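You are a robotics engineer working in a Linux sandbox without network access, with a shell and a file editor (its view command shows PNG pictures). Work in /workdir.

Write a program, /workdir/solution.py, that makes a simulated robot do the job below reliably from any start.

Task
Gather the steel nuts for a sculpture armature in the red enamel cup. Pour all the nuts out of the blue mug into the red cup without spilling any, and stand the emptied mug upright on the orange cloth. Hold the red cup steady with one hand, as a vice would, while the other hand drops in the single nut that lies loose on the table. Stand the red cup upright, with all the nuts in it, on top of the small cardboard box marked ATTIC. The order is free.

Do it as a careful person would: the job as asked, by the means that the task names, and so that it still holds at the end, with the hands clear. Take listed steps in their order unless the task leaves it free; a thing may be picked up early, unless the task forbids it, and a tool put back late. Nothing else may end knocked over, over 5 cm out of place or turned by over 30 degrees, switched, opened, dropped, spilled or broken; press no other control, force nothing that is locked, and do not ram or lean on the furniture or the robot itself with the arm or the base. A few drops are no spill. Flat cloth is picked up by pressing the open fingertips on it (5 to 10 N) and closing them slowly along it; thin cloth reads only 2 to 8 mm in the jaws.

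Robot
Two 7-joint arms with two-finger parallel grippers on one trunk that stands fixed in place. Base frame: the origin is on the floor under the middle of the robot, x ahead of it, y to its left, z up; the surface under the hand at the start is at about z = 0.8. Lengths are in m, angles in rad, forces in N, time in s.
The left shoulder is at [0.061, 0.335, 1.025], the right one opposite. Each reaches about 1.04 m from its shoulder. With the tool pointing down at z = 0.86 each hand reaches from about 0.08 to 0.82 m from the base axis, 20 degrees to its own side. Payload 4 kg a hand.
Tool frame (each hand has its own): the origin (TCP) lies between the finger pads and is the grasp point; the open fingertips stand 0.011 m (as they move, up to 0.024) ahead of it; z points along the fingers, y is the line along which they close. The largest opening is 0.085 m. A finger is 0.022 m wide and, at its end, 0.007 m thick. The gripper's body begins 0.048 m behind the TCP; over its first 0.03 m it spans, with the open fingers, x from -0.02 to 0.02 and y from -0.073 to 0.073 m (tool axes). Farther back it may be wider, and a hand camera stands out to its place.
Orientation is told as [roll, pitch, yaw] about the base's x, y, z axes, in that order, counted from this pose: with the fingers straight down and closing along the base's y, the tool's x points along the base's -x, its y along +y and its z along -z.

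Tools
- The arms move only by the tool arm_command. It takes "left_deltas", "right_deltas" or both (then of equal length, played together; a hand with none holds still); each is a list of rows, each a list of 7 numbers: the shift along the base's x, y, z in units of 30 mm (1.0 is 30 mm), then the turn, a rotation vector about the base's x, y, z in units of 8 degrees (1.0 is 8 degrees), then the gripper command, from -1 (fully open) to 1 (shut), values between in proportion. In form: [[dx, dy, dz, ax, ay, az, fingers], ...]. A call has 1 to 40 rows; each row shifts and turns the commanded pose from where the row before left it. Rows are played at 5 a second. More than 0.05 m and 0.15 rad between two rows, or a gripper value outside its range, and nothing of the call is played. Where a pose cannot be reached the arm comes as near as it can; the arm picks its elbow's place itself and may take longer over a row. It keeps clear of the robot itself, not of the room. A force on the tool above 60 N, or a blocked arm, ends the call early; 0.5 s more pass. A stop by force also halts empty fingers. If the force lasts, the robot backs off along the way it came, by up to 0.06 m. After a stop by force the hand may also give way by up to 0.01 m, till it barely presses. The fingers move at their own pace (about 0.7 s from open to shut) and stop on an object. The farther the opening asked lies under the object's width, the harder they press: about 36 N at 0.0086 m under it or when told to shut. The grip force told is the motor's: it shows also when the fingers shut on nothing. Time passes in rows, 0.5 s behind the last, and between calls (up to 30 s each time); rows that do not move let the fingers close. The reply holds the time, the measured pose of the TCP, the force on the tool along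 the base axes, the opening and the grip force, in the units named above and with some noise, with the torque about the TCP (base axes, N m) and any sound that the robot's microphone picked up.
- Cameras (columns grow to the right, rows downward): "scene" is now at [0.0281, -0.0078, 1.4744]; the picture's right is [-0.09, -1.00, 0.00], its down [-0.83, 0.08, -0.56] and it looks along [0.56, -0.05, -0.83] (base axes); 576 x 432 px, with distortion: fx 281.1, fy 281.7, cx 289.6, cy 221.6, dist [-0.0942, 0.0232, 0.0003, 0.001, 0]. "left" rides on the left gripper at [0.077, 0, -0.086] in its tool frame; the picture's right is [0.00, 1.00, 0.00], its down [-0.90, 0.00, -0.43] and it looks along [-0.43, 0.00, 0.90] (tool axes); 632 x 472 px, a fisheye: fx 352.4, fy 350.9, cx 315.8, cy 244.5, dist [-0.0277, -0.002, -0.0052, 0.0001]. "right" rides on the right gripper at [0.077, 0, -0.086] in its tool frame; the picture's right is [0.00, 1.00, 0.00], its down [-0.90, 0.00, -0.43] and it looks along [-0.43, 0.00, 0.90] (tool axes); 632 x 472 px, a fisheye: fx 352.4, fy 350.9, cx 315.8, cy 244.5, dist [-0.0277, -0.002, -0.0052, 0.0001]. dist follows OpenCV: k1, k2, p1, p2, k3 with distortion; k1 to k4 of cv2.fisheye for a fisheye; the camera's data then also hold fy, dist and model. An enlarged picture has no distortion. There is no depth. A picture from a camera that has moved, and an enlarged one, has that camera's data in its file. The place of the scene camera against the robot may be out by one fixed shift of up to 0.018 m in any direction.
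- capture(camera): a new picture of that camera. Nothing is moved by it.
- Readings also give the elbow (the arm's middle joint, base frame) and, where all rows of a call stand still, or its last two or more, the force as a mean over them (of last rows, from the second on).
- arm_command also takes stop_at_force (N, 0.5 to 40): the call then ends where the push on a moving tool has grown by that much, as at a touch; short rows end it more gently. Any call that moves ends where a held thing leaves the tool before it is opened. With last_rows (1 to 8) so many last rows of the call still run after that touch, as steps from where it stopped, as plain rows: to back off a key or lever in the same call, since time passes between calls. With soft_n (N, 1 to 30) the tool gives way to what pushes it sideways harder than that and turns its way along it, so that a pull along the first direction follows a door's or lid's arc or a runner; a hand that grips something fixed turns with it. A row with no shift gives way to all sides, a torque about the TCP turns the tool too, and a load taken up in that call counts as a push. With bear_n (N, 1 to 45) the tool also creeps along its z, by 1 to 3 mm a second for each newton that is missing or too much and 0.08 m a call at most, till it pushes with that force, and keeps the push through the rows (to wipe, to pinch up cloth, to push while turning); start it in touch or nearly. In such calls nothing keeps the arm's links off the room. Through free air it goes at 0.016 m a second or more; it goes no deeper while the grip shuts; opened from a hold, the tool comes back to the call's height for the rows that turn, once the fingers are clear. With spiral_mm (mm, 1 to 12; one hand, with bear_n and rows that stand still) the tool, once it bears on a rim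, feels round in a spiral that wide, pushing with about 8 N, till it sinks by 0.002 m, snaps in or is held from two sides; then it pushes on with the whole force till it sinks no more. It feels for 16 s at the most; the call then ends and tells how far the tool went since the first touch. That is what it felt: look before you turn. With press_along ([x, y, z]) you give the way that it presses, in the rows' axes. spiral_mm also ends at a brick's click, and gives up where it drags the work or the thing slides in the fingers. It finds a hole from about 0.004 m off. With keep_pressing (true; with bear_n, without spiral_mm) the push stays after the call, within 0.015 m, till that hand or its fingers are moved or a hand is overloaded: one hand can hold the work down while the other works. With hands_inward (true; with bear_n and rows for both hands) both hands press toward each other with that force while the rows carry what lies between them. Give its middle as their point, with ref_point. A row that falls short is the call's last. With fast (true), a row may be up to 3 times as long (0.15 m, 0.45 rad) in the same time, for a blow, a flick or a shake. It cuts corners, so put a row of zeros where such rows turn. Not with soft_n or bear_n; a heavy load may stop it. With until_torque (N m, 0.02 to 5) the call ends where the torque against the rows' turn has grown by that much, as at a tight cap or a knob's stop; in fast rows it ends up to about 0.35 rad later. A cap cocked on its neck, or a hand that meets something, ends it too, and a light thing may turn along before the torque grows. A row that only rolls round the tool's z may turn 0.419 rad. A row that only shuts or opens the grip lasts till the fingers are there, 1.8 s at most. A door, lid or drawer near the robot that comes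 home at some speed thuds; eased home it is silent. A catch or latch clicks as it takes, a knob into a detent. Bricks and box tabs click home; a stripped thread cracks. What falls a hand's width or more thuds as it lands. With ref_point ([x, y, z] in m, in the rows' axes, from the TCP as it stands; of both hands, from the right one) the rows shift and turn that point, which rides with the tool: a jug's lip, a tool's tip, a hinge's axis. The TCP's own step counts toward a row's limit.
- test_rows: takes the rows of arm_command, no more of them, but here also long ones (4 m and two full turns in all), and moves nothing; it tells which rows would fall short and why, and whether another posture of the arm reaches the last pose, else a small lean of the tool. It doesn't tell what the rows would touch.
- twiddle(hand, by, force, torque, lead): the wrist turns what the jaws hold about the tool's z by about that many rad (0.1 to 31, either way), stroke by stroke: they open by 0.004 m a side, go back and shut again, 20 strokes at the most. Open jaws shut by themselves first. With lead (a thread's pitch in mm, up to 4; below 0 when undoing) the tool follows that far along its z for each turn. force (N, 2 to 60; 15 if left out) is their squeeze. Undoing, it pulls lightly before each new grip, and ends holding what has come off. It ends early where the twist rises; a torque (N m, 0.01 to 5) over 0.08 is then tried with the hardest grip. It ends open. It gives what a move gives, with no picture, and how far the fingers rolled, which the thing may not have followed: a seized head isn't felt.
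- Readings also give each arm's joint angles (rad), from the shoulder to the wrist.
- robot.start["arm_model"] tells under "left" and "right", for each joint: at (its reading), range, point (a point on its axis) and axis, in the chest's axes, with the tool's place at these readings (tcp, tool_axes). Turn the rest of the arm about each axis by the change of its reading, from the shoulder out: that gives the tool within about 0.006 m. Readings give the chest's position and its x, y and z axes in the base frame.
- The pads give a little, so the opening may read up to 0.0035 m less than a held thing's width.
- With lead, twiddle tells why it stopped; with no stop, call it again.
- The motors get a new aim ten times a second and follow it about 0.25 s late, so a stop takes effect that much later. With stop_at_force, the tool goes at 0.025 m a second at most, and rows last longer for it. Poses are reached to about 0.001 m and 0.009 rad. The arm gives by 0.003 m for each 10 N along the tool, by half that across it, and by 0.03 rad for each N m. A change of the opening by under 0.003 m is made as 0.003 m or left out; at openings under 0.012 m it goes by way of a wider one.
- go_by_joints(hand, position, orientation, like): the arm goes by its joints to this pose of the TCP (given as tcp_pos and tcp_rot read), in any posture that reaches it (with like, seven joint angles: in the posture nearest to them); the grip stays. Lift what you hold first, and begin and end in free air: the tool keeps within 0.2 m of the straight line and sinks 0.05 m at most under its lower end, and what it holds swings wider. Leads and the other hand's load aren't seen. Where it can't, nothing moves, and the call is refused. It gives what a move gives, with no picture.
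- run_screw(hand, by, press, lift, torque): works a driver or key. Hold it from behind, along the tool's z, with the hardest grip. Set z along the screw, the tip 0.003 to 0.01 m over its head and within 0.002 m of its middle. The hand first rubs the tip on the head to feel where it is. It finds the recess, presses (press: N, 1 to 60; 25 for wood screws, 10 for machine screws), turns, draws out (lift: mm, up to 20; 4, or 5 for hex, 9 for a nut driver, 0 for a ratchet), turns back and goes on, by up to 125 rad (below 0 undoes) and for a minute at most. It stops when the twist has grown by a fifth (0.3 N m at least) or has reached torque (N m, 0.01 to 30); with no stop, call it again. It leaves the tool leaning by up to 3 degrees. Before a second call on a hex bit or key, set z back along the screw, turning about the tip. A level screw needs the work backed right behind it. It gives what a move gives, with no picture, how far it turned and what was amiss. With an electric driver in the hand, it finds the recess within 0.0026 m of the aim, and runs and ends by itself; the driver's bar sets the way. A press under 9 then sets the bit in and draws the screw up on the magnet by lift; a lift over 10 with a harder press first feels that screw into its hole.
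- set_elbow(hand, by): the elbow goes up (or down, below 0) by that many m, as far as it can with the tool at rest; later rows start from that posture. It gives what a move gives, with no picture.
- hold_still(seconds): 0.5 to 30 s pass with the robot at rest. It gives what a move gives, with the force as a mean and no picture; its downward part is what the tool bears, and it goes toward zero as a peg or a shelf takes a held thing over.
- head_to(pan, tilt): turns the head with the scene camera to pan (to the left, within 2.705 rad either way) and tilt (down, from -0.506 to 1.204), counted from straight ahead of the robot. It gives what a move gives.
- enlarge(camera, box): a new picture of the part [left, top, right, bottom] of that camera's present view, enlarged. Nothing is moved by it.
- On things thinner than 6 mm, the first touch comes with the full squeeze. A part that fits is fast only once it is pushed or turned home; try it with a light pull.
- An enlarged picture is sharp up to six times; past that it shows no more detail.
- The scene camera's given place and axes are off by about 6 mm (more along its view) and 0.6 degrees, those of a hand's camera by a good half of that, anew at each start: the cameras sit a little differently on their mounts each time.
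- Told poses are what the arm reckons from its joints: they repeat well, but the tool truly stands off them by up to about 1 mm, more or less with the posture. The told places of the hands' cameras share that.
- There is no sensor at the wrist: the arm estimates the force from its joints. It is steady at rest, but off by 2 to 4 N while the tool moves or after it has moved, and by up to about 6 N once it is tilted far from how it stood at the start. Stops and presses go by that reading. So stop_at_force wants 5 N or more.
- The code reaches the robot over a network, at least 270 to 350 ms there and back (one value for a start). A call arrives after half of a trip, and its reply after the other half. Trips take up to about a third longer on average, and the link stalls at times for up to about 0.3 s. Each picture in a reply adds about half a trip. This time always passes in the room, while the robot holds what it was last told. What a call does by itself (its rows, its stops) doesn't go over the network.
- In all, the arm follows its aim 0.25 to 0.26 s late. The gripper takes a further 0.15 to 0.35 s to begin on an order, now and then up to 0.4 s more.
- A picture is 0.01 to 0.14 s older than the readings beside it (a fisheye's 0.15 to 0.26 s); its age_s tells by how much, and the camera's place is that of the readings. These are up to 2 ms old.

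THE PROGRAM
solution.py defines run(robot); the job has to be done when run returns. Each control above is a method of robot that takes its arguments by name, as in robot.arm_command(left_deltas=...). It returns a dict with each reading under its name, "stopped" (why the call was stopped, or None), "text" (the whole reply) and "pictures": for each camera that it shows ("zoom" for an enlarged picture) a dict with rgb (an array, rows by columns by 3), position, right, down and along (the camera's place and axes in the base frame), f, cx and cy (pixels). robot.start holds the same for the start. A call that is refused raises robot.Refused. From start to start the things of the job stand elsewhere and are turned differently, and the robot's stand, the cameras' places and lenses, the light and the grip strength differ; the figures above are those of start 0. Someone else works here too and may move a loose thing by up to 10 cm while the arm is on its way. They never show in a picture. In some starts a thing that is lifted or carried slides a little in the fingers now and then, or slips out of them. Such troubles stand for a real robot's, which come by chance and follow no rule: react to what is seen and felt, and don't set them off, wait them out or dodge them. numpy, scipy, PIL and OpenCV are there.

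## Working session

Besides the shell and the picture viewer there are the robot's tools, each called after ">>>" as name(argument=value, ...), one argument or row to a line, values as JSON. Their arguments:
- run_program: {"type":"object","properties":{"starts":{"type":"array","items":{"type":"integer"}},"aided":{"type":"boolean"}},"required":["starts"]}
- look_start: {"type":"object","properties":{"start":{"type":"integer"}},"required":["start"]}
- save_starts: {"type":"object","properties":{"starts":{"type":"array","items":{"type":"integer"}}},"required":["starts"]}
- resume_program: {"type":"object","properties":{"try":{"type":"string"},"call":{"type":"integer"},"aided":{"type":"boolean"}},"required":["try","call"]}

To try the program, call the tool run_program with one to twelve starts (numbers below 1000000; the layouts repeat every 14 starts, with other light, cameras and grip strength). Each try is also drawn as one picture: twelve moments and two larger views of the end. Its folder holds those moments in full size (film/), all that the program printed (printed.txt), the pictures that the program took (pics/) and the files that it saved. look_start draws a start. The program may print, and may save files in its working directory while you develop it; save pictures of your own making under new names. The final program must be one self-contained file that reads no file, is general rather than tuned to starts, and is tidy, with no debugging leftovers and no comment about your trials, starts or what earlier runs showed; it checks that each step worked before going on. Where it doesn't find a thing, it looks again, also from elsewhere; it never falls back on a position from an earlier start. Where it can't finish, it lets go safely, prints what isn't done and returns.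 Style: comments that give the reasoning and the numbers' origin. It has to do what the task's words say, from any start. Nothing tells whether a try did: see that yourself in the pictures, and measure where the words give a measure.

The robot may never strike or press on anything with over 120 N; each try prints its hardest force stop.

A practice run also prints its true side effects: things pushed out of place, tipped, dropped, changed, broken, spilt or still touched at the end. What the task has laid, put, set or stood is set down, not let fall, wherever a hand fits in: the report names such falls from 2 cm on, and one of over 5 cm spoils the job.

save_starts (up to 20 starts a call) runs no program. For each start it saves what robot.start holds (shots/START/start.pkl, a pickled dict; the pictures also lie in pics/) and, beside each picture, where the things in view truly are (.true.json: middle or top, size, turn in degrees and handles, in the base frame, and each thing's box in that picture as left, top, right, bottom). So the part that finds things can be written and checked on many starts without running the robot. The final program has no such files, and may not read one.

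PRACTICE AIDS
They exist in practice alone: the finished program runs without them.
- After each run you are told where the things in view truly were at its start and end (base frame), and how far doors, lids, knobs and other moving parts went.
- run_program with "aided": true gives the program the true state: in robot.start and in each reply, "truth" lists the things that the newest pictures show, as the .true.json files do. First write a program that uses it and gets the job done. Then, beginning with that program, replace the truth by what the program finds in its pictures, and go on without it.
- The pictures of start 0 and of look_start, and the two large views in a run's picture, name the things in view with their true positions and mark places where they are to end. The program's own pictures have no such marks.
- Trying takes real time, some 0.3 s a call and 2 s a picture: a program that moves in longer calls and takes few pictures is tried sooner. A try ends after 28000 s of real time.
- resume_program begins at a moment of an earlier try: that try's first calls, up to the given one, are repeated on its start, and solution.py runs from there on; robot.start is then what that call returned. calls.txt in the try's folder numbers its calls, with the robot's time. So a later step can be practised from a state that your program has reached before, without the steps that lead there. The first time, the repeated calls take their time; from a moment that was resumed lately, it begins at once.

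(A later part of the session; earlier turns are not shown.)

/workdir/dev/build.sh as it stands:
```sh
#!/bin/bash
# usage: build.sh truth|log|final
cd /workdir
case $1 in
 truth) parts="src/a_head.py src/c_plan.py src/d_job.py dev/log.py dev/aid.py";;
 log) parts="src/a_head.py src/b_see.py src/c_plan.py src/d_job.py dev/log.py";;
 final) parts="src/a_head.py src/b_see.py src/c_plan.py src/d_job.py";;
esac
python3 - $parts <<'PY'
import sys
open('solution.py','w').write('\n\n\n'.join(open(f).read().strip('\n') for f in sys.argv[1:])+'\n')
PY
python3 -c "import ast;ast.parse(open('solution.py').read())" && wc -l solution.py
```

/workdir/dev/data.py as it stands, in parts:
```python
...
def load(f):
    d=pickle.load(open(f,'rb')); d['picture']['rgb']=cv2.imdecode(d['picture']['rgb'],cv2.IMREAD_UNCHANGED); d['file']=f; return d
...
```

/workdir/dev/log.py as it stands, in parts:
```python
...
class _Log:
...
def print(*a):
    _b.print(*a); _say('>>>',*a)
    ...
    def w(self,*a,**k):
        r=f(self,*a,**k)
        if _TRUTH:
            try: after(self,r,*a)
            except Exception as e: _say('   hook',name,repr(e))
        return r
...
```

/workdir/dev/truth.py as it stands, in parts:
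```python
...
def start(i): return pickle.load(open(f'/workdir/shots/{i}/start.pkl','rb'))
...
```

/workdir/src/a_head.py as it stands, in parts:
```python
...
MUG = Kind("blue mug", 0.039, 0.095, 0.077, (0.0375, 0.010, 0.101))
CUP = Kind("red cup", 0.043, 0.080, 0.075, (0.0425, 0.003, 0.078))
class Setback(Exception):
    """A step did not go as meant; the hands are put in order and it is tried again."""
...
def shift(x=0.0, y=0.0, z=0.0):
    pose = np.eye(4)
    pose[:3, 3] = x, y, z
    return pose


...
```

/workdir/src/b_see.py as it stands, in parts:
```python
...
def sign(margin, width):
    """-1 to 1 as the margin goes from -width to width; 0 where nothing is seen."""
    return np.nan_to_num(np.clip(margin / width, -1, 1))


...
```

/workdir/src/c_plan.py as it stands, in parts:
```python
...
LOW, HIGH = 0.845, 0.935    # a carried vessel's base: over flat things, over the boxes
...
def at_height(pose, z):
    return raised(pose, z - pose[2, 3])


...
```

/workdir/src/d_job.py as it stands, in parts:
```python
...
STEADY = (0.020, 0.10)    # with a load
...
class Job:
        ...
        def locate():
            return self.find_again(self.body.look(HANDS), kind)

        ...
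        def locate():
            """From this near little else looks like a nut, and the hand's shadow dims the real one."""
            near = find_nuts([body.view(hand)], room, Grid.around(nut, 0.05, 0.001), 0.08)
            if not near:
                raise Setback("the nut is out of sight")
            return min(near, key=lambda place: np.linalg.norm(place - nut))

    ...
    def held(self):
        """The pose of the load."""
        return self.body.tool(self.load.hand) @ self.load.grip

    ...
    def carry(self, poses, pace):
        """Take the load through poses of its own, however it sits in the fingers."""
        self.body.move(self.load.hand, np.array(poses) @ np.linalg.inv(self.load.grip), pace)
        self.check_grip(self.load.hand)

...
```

View /workdir/dev/m.png

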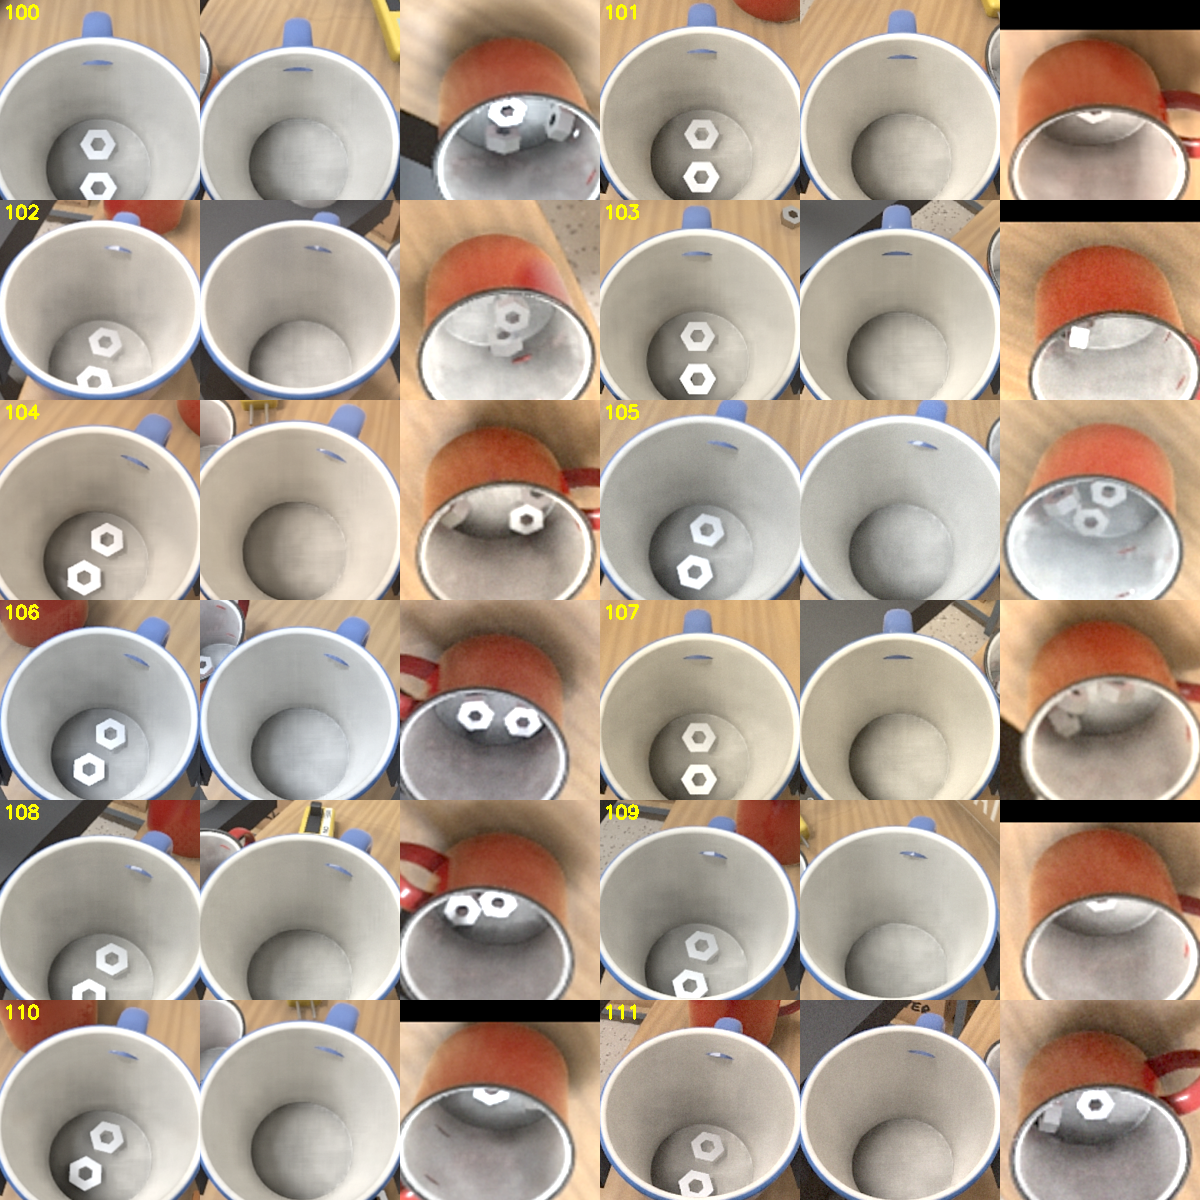

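```bash
cd /workdir && cp solution.py dev/final_010.py && python3 - <<'E'
import pickle,glob,os
K={}
for s in sorted(int(os.path.basename(p)) for p in glob.glob('shots/*')):
    st=pickle.load(open(f'shots/{s}/start.pkl','rb')); K[s]=tuple(st['left_tcp_pos'])+tuple(st['right_tcp_pos'])
print(K.keys(), len(set(K.values())))
faults={0:'mug_off',1:'cup_edge',2:'back_mug',3:'back_nut',4:'lookouts',5:'wind_mug',6:'mug_off',7:'cup_edge',8:'nut_missed',9:'lookouts',10:'repour',11:'wind_nut'}
T={K[s]:f for s,f in faults.items()}; print(len(T))
open('dev/fault.py','w').write('''
# ======== development only: injected faults
_FAULTS=%r
_run2=run
def run(robot):
    key=np.r_[robot.start['left_tcp_pos'],robot.start['right_tcp_pos']]
    fault=_FAULTS[min(_FAULTS,key=lambda k:np.abs(key-k).sum())]; print('FAULT',fault); n=[0]
    def wrap(name,w):
        f=getattr(Job,name); setattr(Job,name,lambda self,*a:w(self,f,*a))
    if fault in('mug_off','cup_edge'):
        kind=MUG if fault=='mug_off' else CUP
        def fs(self,f,views):
            g=f(self,views)
            if self.load.kind is kind and n[0]==0:
                return g+([-.085,0,0] if kind is MUG else self.room.boxes['ATTIC'][:3,1]*.058*-np.sign(self.room.boxes['ATTIC'][0,1]))
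            return g
        def sd(self,f,level):
            k=self.load.kind; f(self,level)
            if k is kind: n[0]+=1
        wrap('find_stand',fs); wrap('set_down',sd)
    if fault in('back_mug','back_nut'):
        def st(self,f):
            if n[0]<2:
                n[0]+=1
                if fault=='back_mug' and n[0]==1: self.carry([at_height(self.held(),LOW)],STEADY)
                raise Setback('injected')
            f(self)
        wrap('pour' if fault=='back_mug' else 'drop_in',st)
    if fault=='lookouts':
        def ft(self,f,views):
            m=f(self,views); return m or (['injected'] if len(views)<5 else [])
        wrap('find_things',ft)
    if fault in('wind_mug','wind_nut'):
        def adv(self,f):
            if self.load and self.load.kind is (MUG if fault=='wind_mug' else None):
                self.carry([at_height(self.held(),HIGH)],STEADY); return False
            return f(self)
        wrap('advance',adv)
    if fault=='nut_missed':
        def gr(self,f,hand,plan,opening,widths,place,locate,name):
            if name=='nut' and n[0]==0:
                n[0]+=1; off=plan.path[-1][:3,0]*[1,1,0]; off*=.03/np.linalg.norm(off)
                return f(self,hand,plan,opening,widths,place+off,lambda:locate()+2*off*.5+off*.5,name)
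            return f(self,hand,plan,opening,widths,place,locate,name)
        wrap('grasp',gr)
    if fault=='repour':
        def po(self,f):
            f(self); n[0]+=1
            if n[0]==1: self.emptied=False
        wrap('pour',po)
    _run2(robot)
'''%T)
E
sed -i 's|^ final) | fault) parts="src/a_head.py src/b_see.py src/c_plan.py src/d_job.py dev/log.py dev/fault.py";;\n final) |' dev/build.sh
python3 - <<'E'
p='/workdir/dev/fault.py'; s=open(p).read()
s=s.replace("off*=.03/np.linalg.norm(off)\n                return f(self,hand,plan,opening,widths,place+off,lambda:locate()+2*off*.5+off*.5,name)","off*=.03/np.linalg.norm(off); plan=copy(plan); plan.path=shift(*off)@plan.path")
open(p,'w').write(s)
E
dev/build.sh fault; tail -22 solution.py
```

```text
dict_keys([0, 1, 2, 3, 4, 5, 6, 7, 8, 9, 10, 11, 12, 13, 14, 15, 16, 17, 18, 19]) 20
12
1612 solution.py
    if fault=='lookouts':
        def ft(self,f,views):
            m=f(self,views); return m or (['injected'] if len(views)<5 else [])
        wrap('find_things',ft)
    if fault in('wind_mug','wind_nut'):
        def adv(self,f):
            if self.load and self.load.kind is (MUG if fault=='wind_mug' else None):
                self.carry([at_height(self.held(),HIGH)],STEADY); return False
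            return f(self)
        wrap('advance',adv)
    if fault=='nut_missed':
        def gr(self,f,hand,plan,opening,widths,place,locate,name):
            if name=='nut' and n[0]==0:
                n[0]+=1; off=plan.path[-1][:3,0]*[1,1,0]; off*=.03/np.linalg.norm(off); plan=copy(plan); plan.path=shift(*off)@plan.path
            return f(self,hand,plan,opening,widths,place,locate,name)
        wrap('grasp',gr)
    if fault=='repour':
        def po(self,f):
            f(self); n[0]+=1
            if n[0]==1: self.emptied=False
        wrap('pour',po)
    _run2(robot)
```

>>> run_program(
  starts=[0,1,2,3,4,5,6,7,8,9,10,11],
  aided=true,
)

```text
start 0: the program ran to its end; ended at 379 s after 172 calls; force stops 0; side effects: none; picture: runs/011_start0/film.png
truly, at the start (base frame, m): mug middle [0.385, -0.032, 0.847], turned 90.0 degrees; enamel mug middle [0.352, 0.095, 0.84], turned -1.0 degrees; steel nut middle [0.385, -0.036, 0.811], turned 90.0 degrees; steel nut middle [0.385, -0.064, 0.811], turned 90.0 degrees; duster middle [0.627, -0.098, 0.801], its own corners [[0.722, -0.185, 0.801], [0.715, -0.008, 0.801], [0.538, -0.014, 0.801], [0.544, -0.19, 0.801]], 100% lying open; steel nut middle [0.48, -0.06, 0.804], turned -118.0 degrees; stored box middle [0.733, 0.099, 0.85], turned 179.0 degrees; cash box key middle [0.535, -0.35, 0.901], turned 90.0 degrees; stuffed envelope middle [0.405, -0.25, 0.812], turned -90.0 degrees; cash box lock middle [0.535, -0.35, 0.877], turned to -0.0 degrees (shut 0.0, open 90.0); stuffed envelope middle [0.405, -0.25, 0.804], turned -90.0 degrees; cash box lid middle [0.588, -0.35, 0.878], turned to -0.0 degrees (shut 0.0, open 100.0); moisture meter switch middle [0.405, 0.293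, 0.833], slid to 0.0 (shut 0.0, open 0.022); moisture meter middle [0.424, 0.252, 0.812], turned -70.0 degrees; cash box middle [0.59, -0.35, 0.83], turned -90.0 degrees
truly, at the end (base frame, m): mug middle [0.656, -0.101, 0.848], turned -5.0 degrees; enamel mug middle [0.739, 0.124, 0.94], turned 81.0 degrees; duster middle [0.627, -0.098, 0.801], its own corners [[0.722, -0.185, 0.801], [0.715, -0.008, 0.801], [0.538, -0.014, 0.801], [0.544, -0.19, 0.801]], 100% lying open; stored box middle [0.733, 0.099, 0.85], turned 179.0 degrees; cash box key middle [0.535, -0.35, 0.901], turned 90.0 degrees; cash box lid middle [0.588, -0.35, 0.878], turned to -0.0 degrees (shut 0.0, open 100.0); moisture meter switch middle [0.405, 0.293, 0.833], slid to 0.0 (shut 0.0, open 0.022); cash box middle [0.59, -0.35, 0.83], turned -90.0 degrees; moisture meter middle [0.424, 0.252, 0.812], turned -70.0 degrees; stuffed envelope middle [0.405, -0.25, 0.812], turned -90.0 degrees; stored box middle [0.685, 0.4, 0.85], turned -90.0 degrees; stuffed envelope middle [0.405, -0.25, 0.804], turned -90.0 degrees
truly, parts that move: cash box lock turns from 0 (shut) to 90 (open) degrees: -0 at the start, -0 to -0 on the way, -0 at the end; cash box lid turns from 0 (shut) to 100 (open) degrees: -0 at the start, -0 to -0 on the way, -0 at the end; moisture meter switch slides from 0 (shut) to 22 (open) mm: 0 at the start, 0 to 0 on the way, 0 at the end
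FAULT mug_off
All steps are done.

start 1: the program ran to its end; ended at 606 s after 246 calls; force stops 0; side effects: none; picture: runs/011_start1/film.png
truly, at the start (base frame, m): mug middle [0.43, 0.028, 0.847], turned 90.0 degrees; enamel mug middle [0.43, 0.195, 0.84], turned 90.0 degrees; steel nut middle [0.43, 0.024, 0.811], turned 90.0 degrees; duster middle [0.727, -0.148, 0.801], its own corners [[0.822, -0.235, 0.801], [0.815, -0.058, 0.801], [0.638, -0.064, 0.801], [0.644, -0.24, 0.801]], 100% lying open; steel nut middle [0.679, 0.027, 0.804], turned -81.0 degrees; stored box middle [0.849, 0.132, 0.85], turned 94.0 degrees; moisture meter switch middle [0.45, 0.353, 0.833], slid to 0.0 (shut 0.0, open 0.022); moisture meter middle [0.469, 0.312, 0.812], turned -70.0 degrees; stuffed envelope middle [0.45, -0.19, 0.812], turned -90.0 degrees; stuffed envelope middle [0.45, -0.19, 0.804], turned -90.0 degrees
truly, at the end (base frame, m): mug middle [0.758, -0.154, 0.848], turned -15.0 degrees; enamel mug middle [0.857, 0.156, 0.94], turned 56.0 degrees; duster middle [0.727, -0.148, 0.801], its own corners [[0.822, -0.235, 0.801], [0.815, -0.058, 0.801], [0.638, -0.064, 0.801], [0.644, -0.24, 0.801]], 100% lying open; stored box middle [0.849, 0.132, 0.85], turned 94.0 degrees; cash box key middle [0.635, -0.4, 0.901], turned 90.0 degrees; moisture meter switch middle [0.45, 0.353, 0.833], slid to 0.0 (shut 0.0, open 0.022); cash box lock middle [0.635, -0.4, 0.877], turned to -0.0 degrees (shut 0.0, open 90.0); moisture meter middle [0.469, 0.312, 0.812], turned -70.0 degrees; cash box lid middle [0.688, -0.4, 0.878], turned to -0.0 degrees (shut 0.0, open 100.0); stuffed envelope middle [0.45, -0.19, 0.812], turned -90.0 degrees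; cash box middle [0.69, -0.4, 0.83], turned -90.0 degrees; stored box middle [0.73, 0.46, 0.85], turned -90.0 degrees; stuffed envelope middle [0.45, -0.19, 0.804], turned -90.0 degrees
truly, parts that move: moisture meter switch slides from 0 (shut) to 22 (open) mm: 0 at the start, 0 to 0 on the way, 0 at the end; cash box lid turns from 0 (shut) to 100 (open) degrees: -0 at the start, -0 to -0 on the way, -0 at the end; cash box lock turns from 0 (shut) to 90 (open) degrees: -0 at the start, -0 to -0 on the way, -0 at the end
FAULT cup_edge
Setback: the jaws missed the nut
Setback: the left hand did not get there: stopped in row 5 (left hand): the held thing left the tool; the commanded pose is now the measured one
Setback: the nut is out of sight
Setback: the nut is out of sight
Setback: the nut is out of sight
Setback: the nut is out of sight
All steps are done.

start 2: the program ran to its end; ended at 354 s after 163 calls; force stops 0; side effects: none; picture: runs/011_start2/film.png
truly, at the start (base frame, m): mug middle [0.413, -0.082, 0.847], turned 90.0 degrees; enamel mug middle [0.279, 0.045, 0.84], turned -71.0 degrees; steel nut middle [0.413, -0.086, 0.811], turned 90.0 degrees; steel nut middle [0.413, -0.114, 0.811], turned 90.0 degrees; duster middle [0.627, -0.148, 0.801], its own corners [[0.722, -0.235, 0.801], [0.715, -0.058, 0.801], [0.538, -0.064, 0.801], [0.544, -0.24, 0.801]], 100% lying open; steel nut middle [0.324, -0.076, 0.804], turned -20.0 degrees; stored box middle [0.721, 0.053, 0.85], turned 169.0 degrees; cash box key middle [0.535, -0.4, 0.901], turned 90.0 degrees; stuffed envelope middle [0.433, -0.3, 0.812], turned -90.0 degrees; cash box lock middle [0.535, -0.4, 0.877], turned to -0.0 degrees (shut 0.0,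 open 90.0); stuffed envelope middle [0.433, -0.3, 0.804], turned -90.0 degrees; cash box lid middle [0.588, -0.4, 0.878], turned to -0.0 degrees (shut 0.0, open 100.0); moisture meter switch middle [0.433, 0.243, 0.833], slid to 0.0 (shut 0.0, open 0.022); moisture meter middle [0.452, 0.202, 0.812], turned -70.0 degrees; cash box middle [0.59, -0.4, 0.83], turned -90.0 degrees
truly, at the end (base frame, m): mug middle [0.649, -0.145, 0.848], turned 30.0 degrees; enamel mug middle [0.742, 0.053, 0.94], turned 8.0 degrees; duster middle [0.627, -0.148, 0.801], its own corners [[0.722, -0.235, 0.801], [0.715, -0.058, 0.801], [0.538, -0.064, 0.801], [0.544, -0.24, 0.801]], 100% lying open; stored box middle [0.721, 0.053, 0.85], turned 169.0 degrees; cash box key middle [0.535, -0.4, 0.901], turned 90.0 degrees; cash box lid middle [0.588, -0.4, 0.878], turned to -0.0 degrees (shut 0.0, open 100.0); stuffed envelope middle [0.433, -0.3, 0.812], turned -90.0 degrees; cash box middle [0.59, -0.4, 0.83], turned -90.0 degrees; moisture meter switch middle [0.433, 0.243, 0.833], slid to 0.0 (shut 0.0, open 0.022); stuffed envelope middle [0.433, -0.3, 0.804], turned -90.0 degrees; moisture meter middle [0.452, 0.202, 0.812], turned -70.0 degrees; stored box middle [0.713, 0.35, 0.85], turned -90.0 degrees
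truly, parts that move: cash box lock turns from 0 (shut) to 90 (open) degrees: -0 at the start, -0 to -0 on the way, -0 at the end; cash box lid turns from 0 (shut) to 100 (open) degrees: -0 at the start, -0 to -0 on the way, -0 at the end; moisture meter switch slides from 0 (shut) to 22 (open) mm: 0 at the start, 0 to 0 on the way, 0 at the end
FAULT back_mug
Setback: injected
Setback: injected
All steps are done.

start 3: the program ran to its end; ended at 354 s after 159 calls; force stops 0; side effects: none; picture: runs/011_start3/film.png
truly, at the start (base frame, m): mug middle [0.451, -0.082, 0.847], turned 90.0 degrees; enamel mug middle [0.532, 0.056, 0.84], turned 1.0 degrees; steel nut middle [0.451, -0.086, 0.811], turned 90.0 degrees; duster middle [0.677, -0.148, 0.801], its own corners [[0.772, -0.235, 0.801], [0.765, -0.058, 0.801], [0.588, -0.064, 0.801], [0.594, -0.24, 0.801]], 100% lying open; steel nut middle [0.577, -0.034, 0.804], turned -50.0 degrees; stored box middle [0.718, 0.101, 0.85], turned 82.0 degrees; moisture meter switch middle [0.471, 0.243, 0.833], slid to 0.0 (shut 0.0, open 0.022); moisture meter middle [0.49, 0.202, 0.812], turned -70.0 degrees; stuffed envelope middle [0.471, -0.3, 0.812], turned -90.0 degrees; stuffed envelope middle [0.471, -0.3, 0.804], turned -90.0 degrees; cash box key middle [0.585, -0.4, 0.901], turned 90.0 degrees
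truly, at the end (base frame, m): mug middle [0.701, -0.149, 0.848], turned 30.0 degrees; enamel mug middle [0.732, 0.114, 0.94], turned 27.0 degrees; duster middle [0.677, -0.148, 0.801], its own corners [[0.772, -0.235, 0.801], [0.765, -0.058, 0.801], [0.588, -0.063, 0.801], [0.594, -0.24, 0.801]], 100% lying open; stored box middle [0.718, 0.101, 0.85], turned 82.0 degrees; cash box key middle [0.585, -0.4, 0.901], turned 90.0 degrees; cash box lid middle [0.638, -0.4, 0.878], turned to -0.0 degrees (shut 0.0, open 100.0); stuffed envelope middle [0.471, -0.3, 0.812], turned -90.0 degrees; moisture meter switch middle [0.471, 0.243, 0.833], slid to 0.0 (shut 0.0, open 0.022); stuffed envelope middle [0.471, -0.3, 0.804], turned -90.0 degrees; cash box middle [0.64, -0.4, 0.83], turned -90.0 degrees; moisture meter middle [0.49, 0.202, 0.812], turned -70.0 degrees; stored box middle [0.751, 0.35, 0.85], turned -90.0 degrees
truly, parts that move: moisture meter switch slides from 0 (shut) to 22 (open) mm: 0 at the start, 0 to 0 on the way, 0 at the end; cash box lock turns from 0 (shut) to 90 (open) degrees: -0 at the start, -0 to -0 on the way, -0 at the end; cash box lid turns from 0 (shut) to 100 (open) degrees: -0 at the start, -0 to -0 on the way, -0 at the end
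FAULT back_nut
Setback: injected
Setback: injected
All steps are done.

start 4: the program ran to its end; ended at 513 s after 162 calls; force stops 0; side effects: none; picture: runs/011_start4/film.png
truly, at the start (base frame, m): mug middle [0.328, 0.018, 0.847], turned 90.0 degrees; enamel mug middle [0.328, 0.185, 0.84], turned 90.0 degrees; steel nut middle [0.328, 0.014, 0.811], turned 90.0 degrees; steel nut middle [0.328, -0.014, 0.811], turned 90.0 degrees; duster middle [0.677, -0.048, 0.801], its own corners [[0.772, -0.135, 0.801], [0.765, 0.042, 0.801], [0.588, 0.037, 0.801], [0.594, -0.14, 0.801]], 100% lying open; steel nut middle [0.55, -0.029, 0.804], turned 137.0 degrees; stored box middle [0.571, 0.183, 0.85], turned -59.0 degrees; moisture meter switch middle [0.348, 0.343, 0.833], slid to 0.0 (shut 0.0, open 0.022); moisture meter middle [0.367, 0.302, 0.812], turned -70.0 degrees; stuffed envelope middle [0.348, -0.2, 0.812], turned -90.0 degrees; stuffed envelope middle [0.348, -0.2, 0.804], turned -90.0 degrees; cash box key middle [0.585, -0.3, 0.901], turned 90.0 degrees; stored box middle [0.628, 0.45, 0.85], turned -90.0 degrees; cash box lid middle [0.638, -0.3, 0.878], turned to -0.0 degrees (shut 0.0, open 100.0)
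truly, at the end (base frame, m): mug middle [0.702, -0.054, 0.848], turned 1.0 degrees; enamel mug middle [0.58, 0.195, 0.94], turned 59.0 degrees; steel nut middle [0.572, 0.168, 0.908], turned 173.0 degrees; steel nut middle [0.588, 0.173, 0.913], turned -67.0 degrees; duster middle [0.677, -0.048, 0.801], its own corners [[0.772, -0.135, 0.801], [0.765, 0.042, 0.801], [0.588, 0.037, 0.801], [0.594, -0.14, 0.801]], 100% lying open; steel nut middle [0.559, 0.204, 0.908], turned -62.0 degrees; stored box middle [0.571, 0.183, 0.85], turned -59.0 degrees; cash box key middle [0.585, -0.3, 0.901], turned 90.0 degrees; cash box lock middle [0.585, -0.3, 0.877], turned to -0.0 degrees (shut 0.0, open 90.0); moisture meter switch middle [0.348, 0.343, 0.833], slid to 0.0 (shut 0.0, open 0.022); stored box middle [0.628, 0.45, 0.85], turned -90.0 degrees; cash box lid middle [0.638, -0.3, 0.878], turned to -0.0 degrees (shut 0.0, open 100.0); moisture meter middle [0.367, 0.302, 0.812], turned -70.0 degrees; cash box middle [0.64, -0.3, 0.83], turned -90.0 degrees; stuffed envelope middle [0.348, -0.2, 0.812], turned -90.0 degrees; stuffed envelope middle [0.348, -0.2, 0.804], turned -90.0 degrees
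truly, parts that move: moisture meter switch slides from 0 (shut) to 22 (open) mm: 0 at the start, 0 to 0 on the way, 0 at the end; cash box lid turns from 0 (shut) to 100 (open) degrees: -0 at the start, -0 to -0 on the way, -0 at the end; cash box lock turns from 0 (shut) to 90 (open) degrees: -0 at the start, -0 to -0 on the way, -0 at the end
FAULT lookouts
All steps are done.

start 5: the program ran to its end; ended at 67 s after 24 calls; force stops 0; side effects: none; picture: runs/011_start5/film.png
truly, at the start (base frame, m): mug middle [0.443, -0.082, 0.847], turned 90.0 degrees; enamel mug middle [0.366, 0.115, 0.84], turned 110.0 degrees; steel nut middle [0.443, -0.086, 0.811], turned 90.0 degrees; steel nut middle [0.443, -0.114, 0.811], turned 90.0 degrees; duster middle [0.677, -0.148, 0.801], its own corners [[0.772, -0.235, 0.801], [0.765, -0.058, 0.801], [0.588, -0.063, 0.801], [0.594, -0.24, 0.801]], 100% lying open; steel nut middle [0.526, 0.022, 0.804], turned 116.0 degrees; stored box middle [0.802, 0.114, 0.85], turned -92.0 degrees; moisture meter switch middle [0.463, 0.243, 0.833], slid to 0.0 (shut 0.0, open 0.022); moisture meter middle [0.482, 0.202, 0.812], turned -70.0 degrees; stuffed envelope middle [0.463, -0.3, 0.812], turned -90.0 degrees; stuffed envelope middle [0.463, -0.3, 0.804], turned -90.0 degrees; cash box key middle [0.585, -0.4, 0.901], turned 90.0 degrees
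truly, at the end (base frame, m): mug middle [0.444, -0.082, 0.847], turned 90.0 degrees; enamel mug middle [0.366, 0.115, 0.84], turned 110.0 degrees; steel nut middle [0.444, -0.086, 0.811], turned 90.0 degrees; steel nut middle [0.444, -0.114, 0.811], turned 90.0 degrees; duster middle [0.677, -0.148, 0.801], its own corners [[0.772, -0.235, 0.801], [0.765, -0.058, 0.801], [0.588, -0.063, 0.801], [0.594, -0.24, 0.801]], 100% lying open; steel nut middle [0.526, 0.022, 0.804], turned 116.0 degrees; stored box middle [0.802, 0.114, 0.85], turned -92.0 degrees; stuffed envelope middle [0.463, -0.3, 0.812], turned -90.0 degrees; stuffed envelope middle [0.463, -0.3, 0.804], turned -90.0 degrees; cash box key middle [0.585, -0.4, 0.901], turned 90.0 degrees; moisture meter switch middle [0.463, 0.243, 0.833], slid to 0.0 (shut 0.0, open 0.022); cash box lid middle [0.638, -0.4, 0.878], turned to -0.0 degrees (shut 0.0, open 100.0); moisture meter middle [0.482, 0.202, 0.812], turned -70.0 degrees; cash box middle [0.64, -0.4, 0.83], turned -90.0 degrees; stored box middle [0.743, 0.35, 0.85], turned -90.0 degrees
truly, parts that move: moisture meter switch slides from 0 (shut) to 22 (open) mm: 0 at the start, 0 to 0 on the way, 0 at the end; cash box lid turns from 0 (shut) to 100 (open) degrees: -0 at the start, -0 to -0 on the way, -0 at the end
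FAULT wind_mug
Not done: pour all the nuts out of the mug; stand the mug on the cloth; drop the loose nut into the cup; stand the cup on the ATTIC box

start 6: the program ran to its end; ended at 366 s after 172 calls; force stops 0; side effects: none; picture: runs/011_start6/film.png
truly, at the start (base frame, m): mug middle [0.395, -0.032, 0.847], turned 90.0 degrees; enamel mug middle [0.442, 0.119, 0.84], turned -4.0 degrees; steel nut middle [0.395, -0.036, 0.811], turned 90.0 degrees; steel nut middle [0.395, -0.064, 0.811], turned 90.0 degrees; duster middle [0.627, -0.098, 0.801], its own corners [[0.722, -0.185, 0.801], [0.715, -0.008, 0.801], [0.538, -0.014, 0.801], [0.544, -0.19, 0.801]], 100% lying open; steel nut middle [0.531, 0.038, 0.804], turned -18.0 degrees; stored box middle [0.728, 0.141, 0.85], turned -111.0 degrees; moisture meter switch middle [0.415, 0.293, 0.833], slid to 0.0 (shut 0.0, open 0.022); moisture meter middle [0.434, 0.252, 0.812], turned -70.0 degrees; stuffed envelope middle [0.415, -0.25, 0.812], turned -90.0 degrees; stuffed envelope middle [0.415, -0.25, 0.804], turned -90.0 degrees; cash box key middle [0.535, -0.35, 0.901], turned 90.0 degrees; cash box lock middle [0.535, -0.35, 0.877], turned to -0.0 degrees (shut 0.0, open 90.0); cash box lid middle [0.588, -0.35, 0.878], turned to -0.0 degrees (shut 0.0, open 100.0); stored box middle [0.695, 0.4, 0.85], turned -90.0 degrees
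truly, at the end (base frame, m): mug middle [0.659, -0.096, 0.848], turned -14.0 degrees; enamel mug middle [0.741, 0.155, 0.94], turned 45.0 degrees; duster middle [0.627, -0.098, 0.801], its own corners [[0.722, -0.185, 0.801], [0.715, -0.008, 0.801], [0.538, -0.014, 0.801], [0.544, -0.19, 0.801]], 100% lying open; stored box middle [0.728, 0.141, 0.85], turned -111.0 degrees; cash box key middle [0.535, -0.35, 0.901], turned 90.0 degrees; cash box lid middle [0.588, -0.35, 0.878], turned to -0.0 degrees (shut 0.0, open 100.0); moisture meter switch middle [0.415, 0.293, 0.833], slid to 0.0 (shut 0.0, open 0.022); cash box middle [0.59, -0.35, 0.83], turned -90.0 degrees; moisture meter middle [0.434, 0.252, 0.812], turned -70.0 degrees; stuffed envelope middle [0.415, -0.25, 0.812], turned -90.0 degrees; stuffed envelope middle [0.415, -0.25, 0.804], turned -90.0 degrees; stored box middle [0.695, 0.4, 0.85], turned -90.0 degrees
truly, parts that move: moisture meter switch slides from 0 (shut) to 22 (open) mm: 0 at the start, 0 to 0 on the way, 0 at the end; cash box lock turns from 0 (shut) to 90 (open) degrees: -0 at the start, -0 to -0 on the way, -0 at the end; cash box lid turns from 0 (shut) to 100 (open) degrees: -0 at the start, -0 to -0 on the way, -0 at the end
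FAULT mug_off
All steps are done.

start 7: the program ran to its end; ended at 375 s after 173 calls; force stops 0; side effects: none; picture: runs/011_start7/film.png
truly, at the start (base frame, m): mug middle [0.43, -0.032, 0.847], turned 90.0 degrees; enamel mug middle [0.574, 0.079, 0.84], turned 71.0 degrees; steel nut middle [0.43, -0.036, 0.811], turned 90.0 degrees; duster middle [0.677, -0.098, 0.801], its own corners [[0.772, -0.185, 0.801], [0.765, -0.008, 0.801], [0.588, -0.014, 0.801], [0.594, -0.19, 0.801]], 100% lying open; steel nut middle [0.323, -0.035, 0.804], turned -163.0 degrees; stored box middle [0.76, 0.148, 0.85], turned -79.0 degrees; stuffed envelope middle [0.45, -0.25, 0.812], turned -90.0 degrees; stuffed envelope middle [0.45, -0.25, 0.804], turned -90.0 degrees; moisture meter switch middle [0.45, 0.293, 0.833], slid to 0.0 (shut 0.0, open 0.022); cash box key middle [0.585, -0.35, 0.901], turned 90.0 degrees; moisture meter middle [0.469, 0.252, 0.812], turned -70.0 degrees
truly, at the end (base frame, m): mug middle [0.701, -0.091, 0.848], turned 35.0 degrees; enamel mug middle [0.767, 0.166, 0.94], turned 60.0 degrees; duster middle [0.677, -0.098, 0.801], its own corners [[0.772, -0.185, 0.801], [0.765, -0.008, 0.801], [0.588, -0.013, 0.801], [0.594, -0.19, 0.801]], 100% lying open; stored box middle [0.76, 0.148, 0.85], turned -79.0 degrees; cash box key middle [0.585, -0.35, 0.901], turned 90.0 degrees; cash box lock middle [0.585, -0.35, 0.877], turned to -0.0 degrees (shut 0.0, open 90.0); moisture meter switch middle [0.45, 0.293, 0.833], slid to 0.0 (shut 0.0, open 0.022); cash box lid middle [0.638, -0.35, 0.878], turned to -0.0 degrees (shut 0.0, open 100.0); moisture meter middle [0.469, 0.252, 0.812], turned -70.0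 degrees; stuffed envelope middle [0.45, -0.25, 0.812], turned -90.0 degrees; stuffed envelope middle [0.45, -0.25, 0.804], turned -90.0 degrees; cash box middle [0.64, -0.35, 0.83], turned -90.0 degrees; stored box middle [0.73, 0.4, 0.85], turned -90.0 degrees
truly, parts that move: moisture meter switch slides from 0 (shut) to 22 (open) mm: 0 at the start, 0 to 0 on the way, 0 at the end; cash box lid turns from 0 (shut) to 100 (open) degrees: -0 at the start, -0 to -0 on the way, -0 at the end; cash box lock turns from 0 (shut) to 90 (open) degrees: -0 at the start, -0 to -0 on the way, -0 at the end
FAULT cup_edge
All steps are done.

start 8: the program ran to its end; ended at 405 s after 178 calls; force stops 0; side effects: none; picture: runs/011_start8/film.png
truly, at the start (base frame, m): mug middle [0.428, -0.032, 0.847], turned 90.0 degrees; enamel mug middle [0.318, 0.052, 0.84], turned 95.0 degrees; steel nut middle [0.428, -0.036, 0.811], turned 90.0 degrees; steel nut middle [0.428, -0.064, 0.811], turned 90.0 degrees; duster middle [0.677, -0.098, 0.801], its own corners [[0.772, -0.185, 0.801], [0.765, -0.008, 0.801], [0.588, -0.014, 0.801], [0.594, -0.19, 0.801]], 100% lying open; steel nut middle [0.601, 0.103, 0.804], turned -170.0 degrees; stored box middle [0.728, 0.14, 0.85], turned -90.0 degrees; moisture meter switch middle [0.448, 0.293, 0.833], slid to 0.0 (shut 0.0, open 0.022); stuffed envelope middle [0.448, -0.25, 0.812], turned -90.0 degrees; stuffed envelope middle [0.448, -0.25, 0.804], turned -90.0 degrees; moisture meter middle [0.467, 0.252, 0.812], turned -70.0 degrees; cash box key middle [0.585, -0.35, 0.901], turned 90.0 degrees
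truly, at the end (base frame, m): mug middle [0.693, -0.128, 0.848], turned -40.0 degrees; enamel mug middle [0.713, 0.141, 0.94], turned 178.0 degrees; duster middle [0.677, -0.098, 0.801], its own corners [[0.772, -0.185, 0.801], [0.765, -0.008, 0.801], [0.588, -0.013, 0.801], [0.594, -0.19, 0.801]], 100% lying open; stored box middle [0.728, 0.14, 0.85], turned -90.0 degrees; cash box key middle [0.585, -0.35, 0.901], turned 90.0 degrees; cash box lock middle [0.585, -0.35, 0.877], turned to -0.0 degrees (shut 0.0, open 90.0); moisture meter switch middle [0.448, 0.293, 0.833], slid to 0.0 (shut 0.0, open 0.022); cash box lid middle [0.638, -0.35, 0.878], turned to -0.0 degrees (shut 0.0, open 100.0); moisture meter middle [0.467, 0.252, 0.812], turned -70.0 degrees; stuffed envelope middle [0.448, -0.25, 0.812], turned -90.0 degrees; stuffed envelope middle [0.448, -0.25, 0.804], turned -90.0 degrees; cash box middle [0.64, -0.35, 0.83], turned -90.0 degrees; stored box middle [0.728, 0.4, 0.85], turned -90.0 degrees
truly, parts that move: moisture meter switch slides from 0 (shut) to 22 (open) mm: 0 at the start, 0 to 0 on the way, 0 at the end; cash box lid turns from 0 (shut) to 100 (open) degrees: -0 at the start, -0 to -0 on the way, -0 at the end; cash box lock turns from 0 (shut) to 90 (open) degrees: -0 at the start, -0 to -0 on the way, -0 at the end
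FAULT nut_missed
Setback: the jaws missed the nut
Setback: the right hand did not get there: stopped in row 14 (right hand): the held thing left the tool; the commanded pose is now the measured one
All steps are done.

start 9: the program ran to its end; ended at 560 s after 170 calls; force stops 0; side effects: none; picture: runs/011_start9/film.png
truly, at the start (base frame, m): mug middle [0.457, -0.032, 0.847], turned 90.0 degrees; enamel mug middle [0.353, 0.176, 0.84], turned -28.0 degrees; steel nut middle [0.457, -0.036, 0.811], turned 90.0 degrees; steel nut middle [0.457, -0.064, 0.811], turned 90.0 degrees; duster middle [0.677, -0.098, 0.801], its own corners [[0.772, -0.185, 0.801], [0.765, -0.008, 0.801], [0.588, -0.014, 0.801], [0.594, -0.19, 0.801]], 100% lying open; steel nut middle [0.594, 0.01, 0.804], turned -35.0 degrees; stored box middle [0.774, 0.127, 0.85], turned 88.0 degrees; moisture meter switch middle [0.477, 0.293, 0.833], slid to 0.0 (shut 0.0, open 0.022); moisture meter middle [0.496, 0.252, 0.812], turned -70.0 degrees; stuffed envelope middle [0.477, -0.25, 0.812], turned -90.0 degrees; stuffed envelope middle [0.477, -0.25, 0.804], turned -90.0 degrees
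truly, at the end (base frame, m): mug middle [0.7, -0.103, 0.848], turned 0.0 degrees; enamel mug middle [0.791, 0.146, 0.94], turned 50.0 degrees; steel nut middle [0.773, 0.158, 0.908], turned -8.0 degrees; duster middle [0.677, -0.098, 0.801], its own corners [[0.772, -0.185, 0.801], [0.765, -0.008, 0.801], [0.588, -0.014, 0.801], [0.594, -0.19, 0.801]], 100% lying open; steel nut middle [0.772, 0.131, 0.908], turned -126.0 degrees; stored box middle [0.774, 0.127, 0.85], turned 88.0 degrees; cash box key middle [0.585, -0.35, 0.901], turned 90.0 degrees; cash box lock middle [0.585, -0.35, 0.877], turned to -0.0 degrees (shut 0.0, open 90.0); cash box lid middle [0.638, -0.35, 0.878], turned to -0.0 degrees (shut 0.0, open 100.0); moisture meter switch middle [0.477, 0.293, 0.833], slid to 0.0 (shut 0.0, open 0.022); moisture meter middle [0.496, 0.252, 0.812], turned -70.0 degrees; stuffed envelope middle [0.477, -0.25, 0.812], turned -90.0 degrees; stuffed envelope middle [0.477, -0.25, 0.804], turned -90.0 degrees; cash box middle [0.64, -0.35, 0.83], turned -90.0 degrees; stored box middle [0.757, 0.4, 0.85], turned -90.0 degrees
truly, parts that move: moisture meter switch slides from 0 (shut) to 22 (open) mm: 0 at the start, 0 to 0 on the way, 0 at the end; cash box lid turns from 0 (shut) to 100 (open) degrees: -0 at the start, -0 to -0 on the way, -0 at the end; cash box lock turns from 0 (shut) to 90 (open) degrees: -0 at the start, -0 to -0 on the way, -0 at the end
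FAULT lookouts
Setback: it found no way there; nothing moved
All steps are done.

start 10: the program ran to its end; ended at 352 s after 158 calls; force stops 0; side effects: none; picture: runs/011_start10/film.png
truly, at the start (base frame, m): mug middle [0.322, -0.032, 0.847], turned 90.0 degrees; enamel mug middle [0.322, 0.135, 0.84], turned 90.0 degrees; steel nut middle [0.322, -0.036, 0.811], turned 90.0 degrees; steel nut middle [0.322, -0.064, 0.811], turned 90.0 degrees; duster middle [0.677, -0.098, 0.801], its own corners [[0.772, -0.185, 0.801], [0.765, -0.008, 0.801], [0.588, -0.014, 0.801], [0.594, -0.19, 0.801]], 100% lying open; steel nut middle [0.537, -0.091, 0.804], turned 131.0 degrees; stored box middle [0.681, 0.121, 0.85], turned -77.0 degrees; moisture meter switch middle [0.342, 0.293, 0.833], slid to 0.0 (shut 0.0, open 0.022); moisture meter middle [0.361, 0.252, 0.812], turned -70.0 degrees; cash box key middle [0.585, -0.35, 0.901], turned 90.0 degrees; stuffed envelope middle [0.342, -0.25, 0.812], turned -90.0 degrees; stuffed envelope middle [0.342, -0.25, 0.804], turned -90.0 degrees; cash box lock middle [0.585, -0.35, 0.877], turned to -0.0 degrees (shut 0.0, open 90.0); cash box lid middle [0.638, -0.35, 0.878], turned to -0.0 degrees (shut 0.0, open 100.0); stored box middle [0.622, 0.4, 0.85], turned -90.0 degrees; cash box middle [0.64, -0.35, 0.83], turned -90.0 degrees
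truly, at the end (base frame, m): mug middle [0.701, -0.126, 0.848], turned -29.0 degrees; enamel mug middle [0.668, 0.142, 0.94], turned 140.0 degrees; duster middle [0.677, -0.098, 0.801], its own corners [[0.772, -0.185, 0.801], [0.765, -0.008, 0.801], [0.588, -0.014, 0.801], [0.594, -0.19, 0.801]], 100% lying open; stored box middle [0.681, 0.121, 0.85], turned -77.0 degrees; cash box key middle [0.585, -0.35, 0.901], turned 90.0 degrees; cash box lock middle [0.585, -0.35, 0.877], turned to -0.0 degrees (shut 0.0, open 90.0); cash box lid middle [0.638, -0.35, 0.878], turned to -0.0 degrees (shut 0.0, open 100.0); stored box middle [0.622, 0.4, 0.85], turned -90.0 degrees; moisture meter switch middle [0.342, 0.293, 0.833], slid to 0.0 (shut 0.0, open 0.022); moisture meter middle [0.361, 0.252, 0.812], turned -70.0 degrees; cash box middle [0.64, -0.35, 0.83], turned -90.0 degrees; stuffed envelope middle [0.342, -0.25, 0.812], turned -90.0 degrees; stuffed envelope middle [0.342, -0.25, 0.804], turned -90.0 degrees
truly, parts that move: moisture meter switch slides from 0 (shut) to 22 (open) mm: 0 at the start, 0 to 0 on the way, 0 at the end; cash box lock turns from 0 (shut) to 90 (open) degrees: -0 at the start, -0 to -0 on the way, -0 at the end; cash box lid turns from 0 (shut) to 100 (open) degrees: -0 at the start, -0 to -0 on the way, -0 at the end
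FAULT repour
All steps are done.

start 11: the program ran to its end; ended at 164 s after 75 calls; force stops 0; side effects: none; picture: runs/011_start11/film.png
truly, at the start (base frame, m): mug middle [0.401, -0.032, 0.847], turned 90.0 degrees; enamel mug middle [0.456, 0.093, 0.84], turned -11.0 degrees; steel nut middle [0.401, -0.036, 0.811], turned 90.0 degrees; steel nut middle [0.401, -0.064, 0.811], turned 90.0 degrees; duster middle [0.727, -0.098, 0.801], its own corners [[0.822, -0.185, 0.801], [0.815, -0.008, 0.801], [0.638, -0.014, 0.801], [0.644, -0.19, 0.801]], 100% lying open; steel nut middle [0.566, 0.082, 0.804], turned -123.0 degrees; stored box middle [0.769, 0.155, 0.85], turned 100.0 degrees; moisture meter switch middle [0.421, 0.293, 0.833], slid to 0.0 (shut 0.0, open 0.022); stuffed envelope middle [0.421, -0.25, 0.812], turned -90.0 degrees; stuffed envelope middle [0.421, -0.25, 0.804], turned -90.0 degrees; moisture meter middle [0.44, 0.252, 0.812], turned -70.0 degrees; cash box key middle [0.635, -0.35, 0.901], turned 90.0 degrees; cash box lid middle [0.688, -0.35, 0.878], turned to -0.0 degrees (shut 0.0, open 100.0)
truly, at the end (base frame, m): mug middle [0.755, -0.097, 0.848], turned 0.0 degrees; enamel mug middle [0.456, 0.093, 0.84], turned -11.0 degrees; steel nut middle [0.442, 0.099, 0.808], turned 51.0 degrees; steel nut middle [0.423, 0.102, 0.814], turned 118.0 degrees; duster middle [0.727, -0.098, 0.801], its own corners [[0.822, -0.185, 0.801], [0.815, -0.008, 0.801], [0.638, -0.014, 0.801], [0.644, -0.19, 0.801]], 100% lying open; steel nut middle [0.566, 0.083, 0.804], turned -120.0 degrees; stored box middle [0.769, 0.155, 0.85], turned 100.0 degrees; moisture meter switch middle [0.421, 0.293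, 0.833], slid to 0.0 (shut 0.0, open 0.022); moisture meter middle [0.44, 0.252, 0.812], turned -70.0 degrees; stored box middle [0.701, 0.4, 0.85], turned -90.0 degrees; stuffed envelope middle [0.421, -0.25, 0.812], turned -90.0 degrees; stuffed envelope middle [0.421, -0.25, 0.804], turned -90.0 degrees
truly, parts that move: moisture meter switch slides from 0 (shut) to 22 (open) mm: 0 at the start, 0 to 0 on the way, 0 at the end; cash box lid turns from 0 (shut) to 100 (open) degrees: -0 at the start, -0 to -0 on the way, -0 at the end; cash box lock turns from 0 (shut) to 90 (open) degrees: -0 at the start, -0 to -0 on the way, -0 at the end
FAULT wind_nut
Not done: drop the loose nut into the cup; stand the cup on the ATTIC box
```

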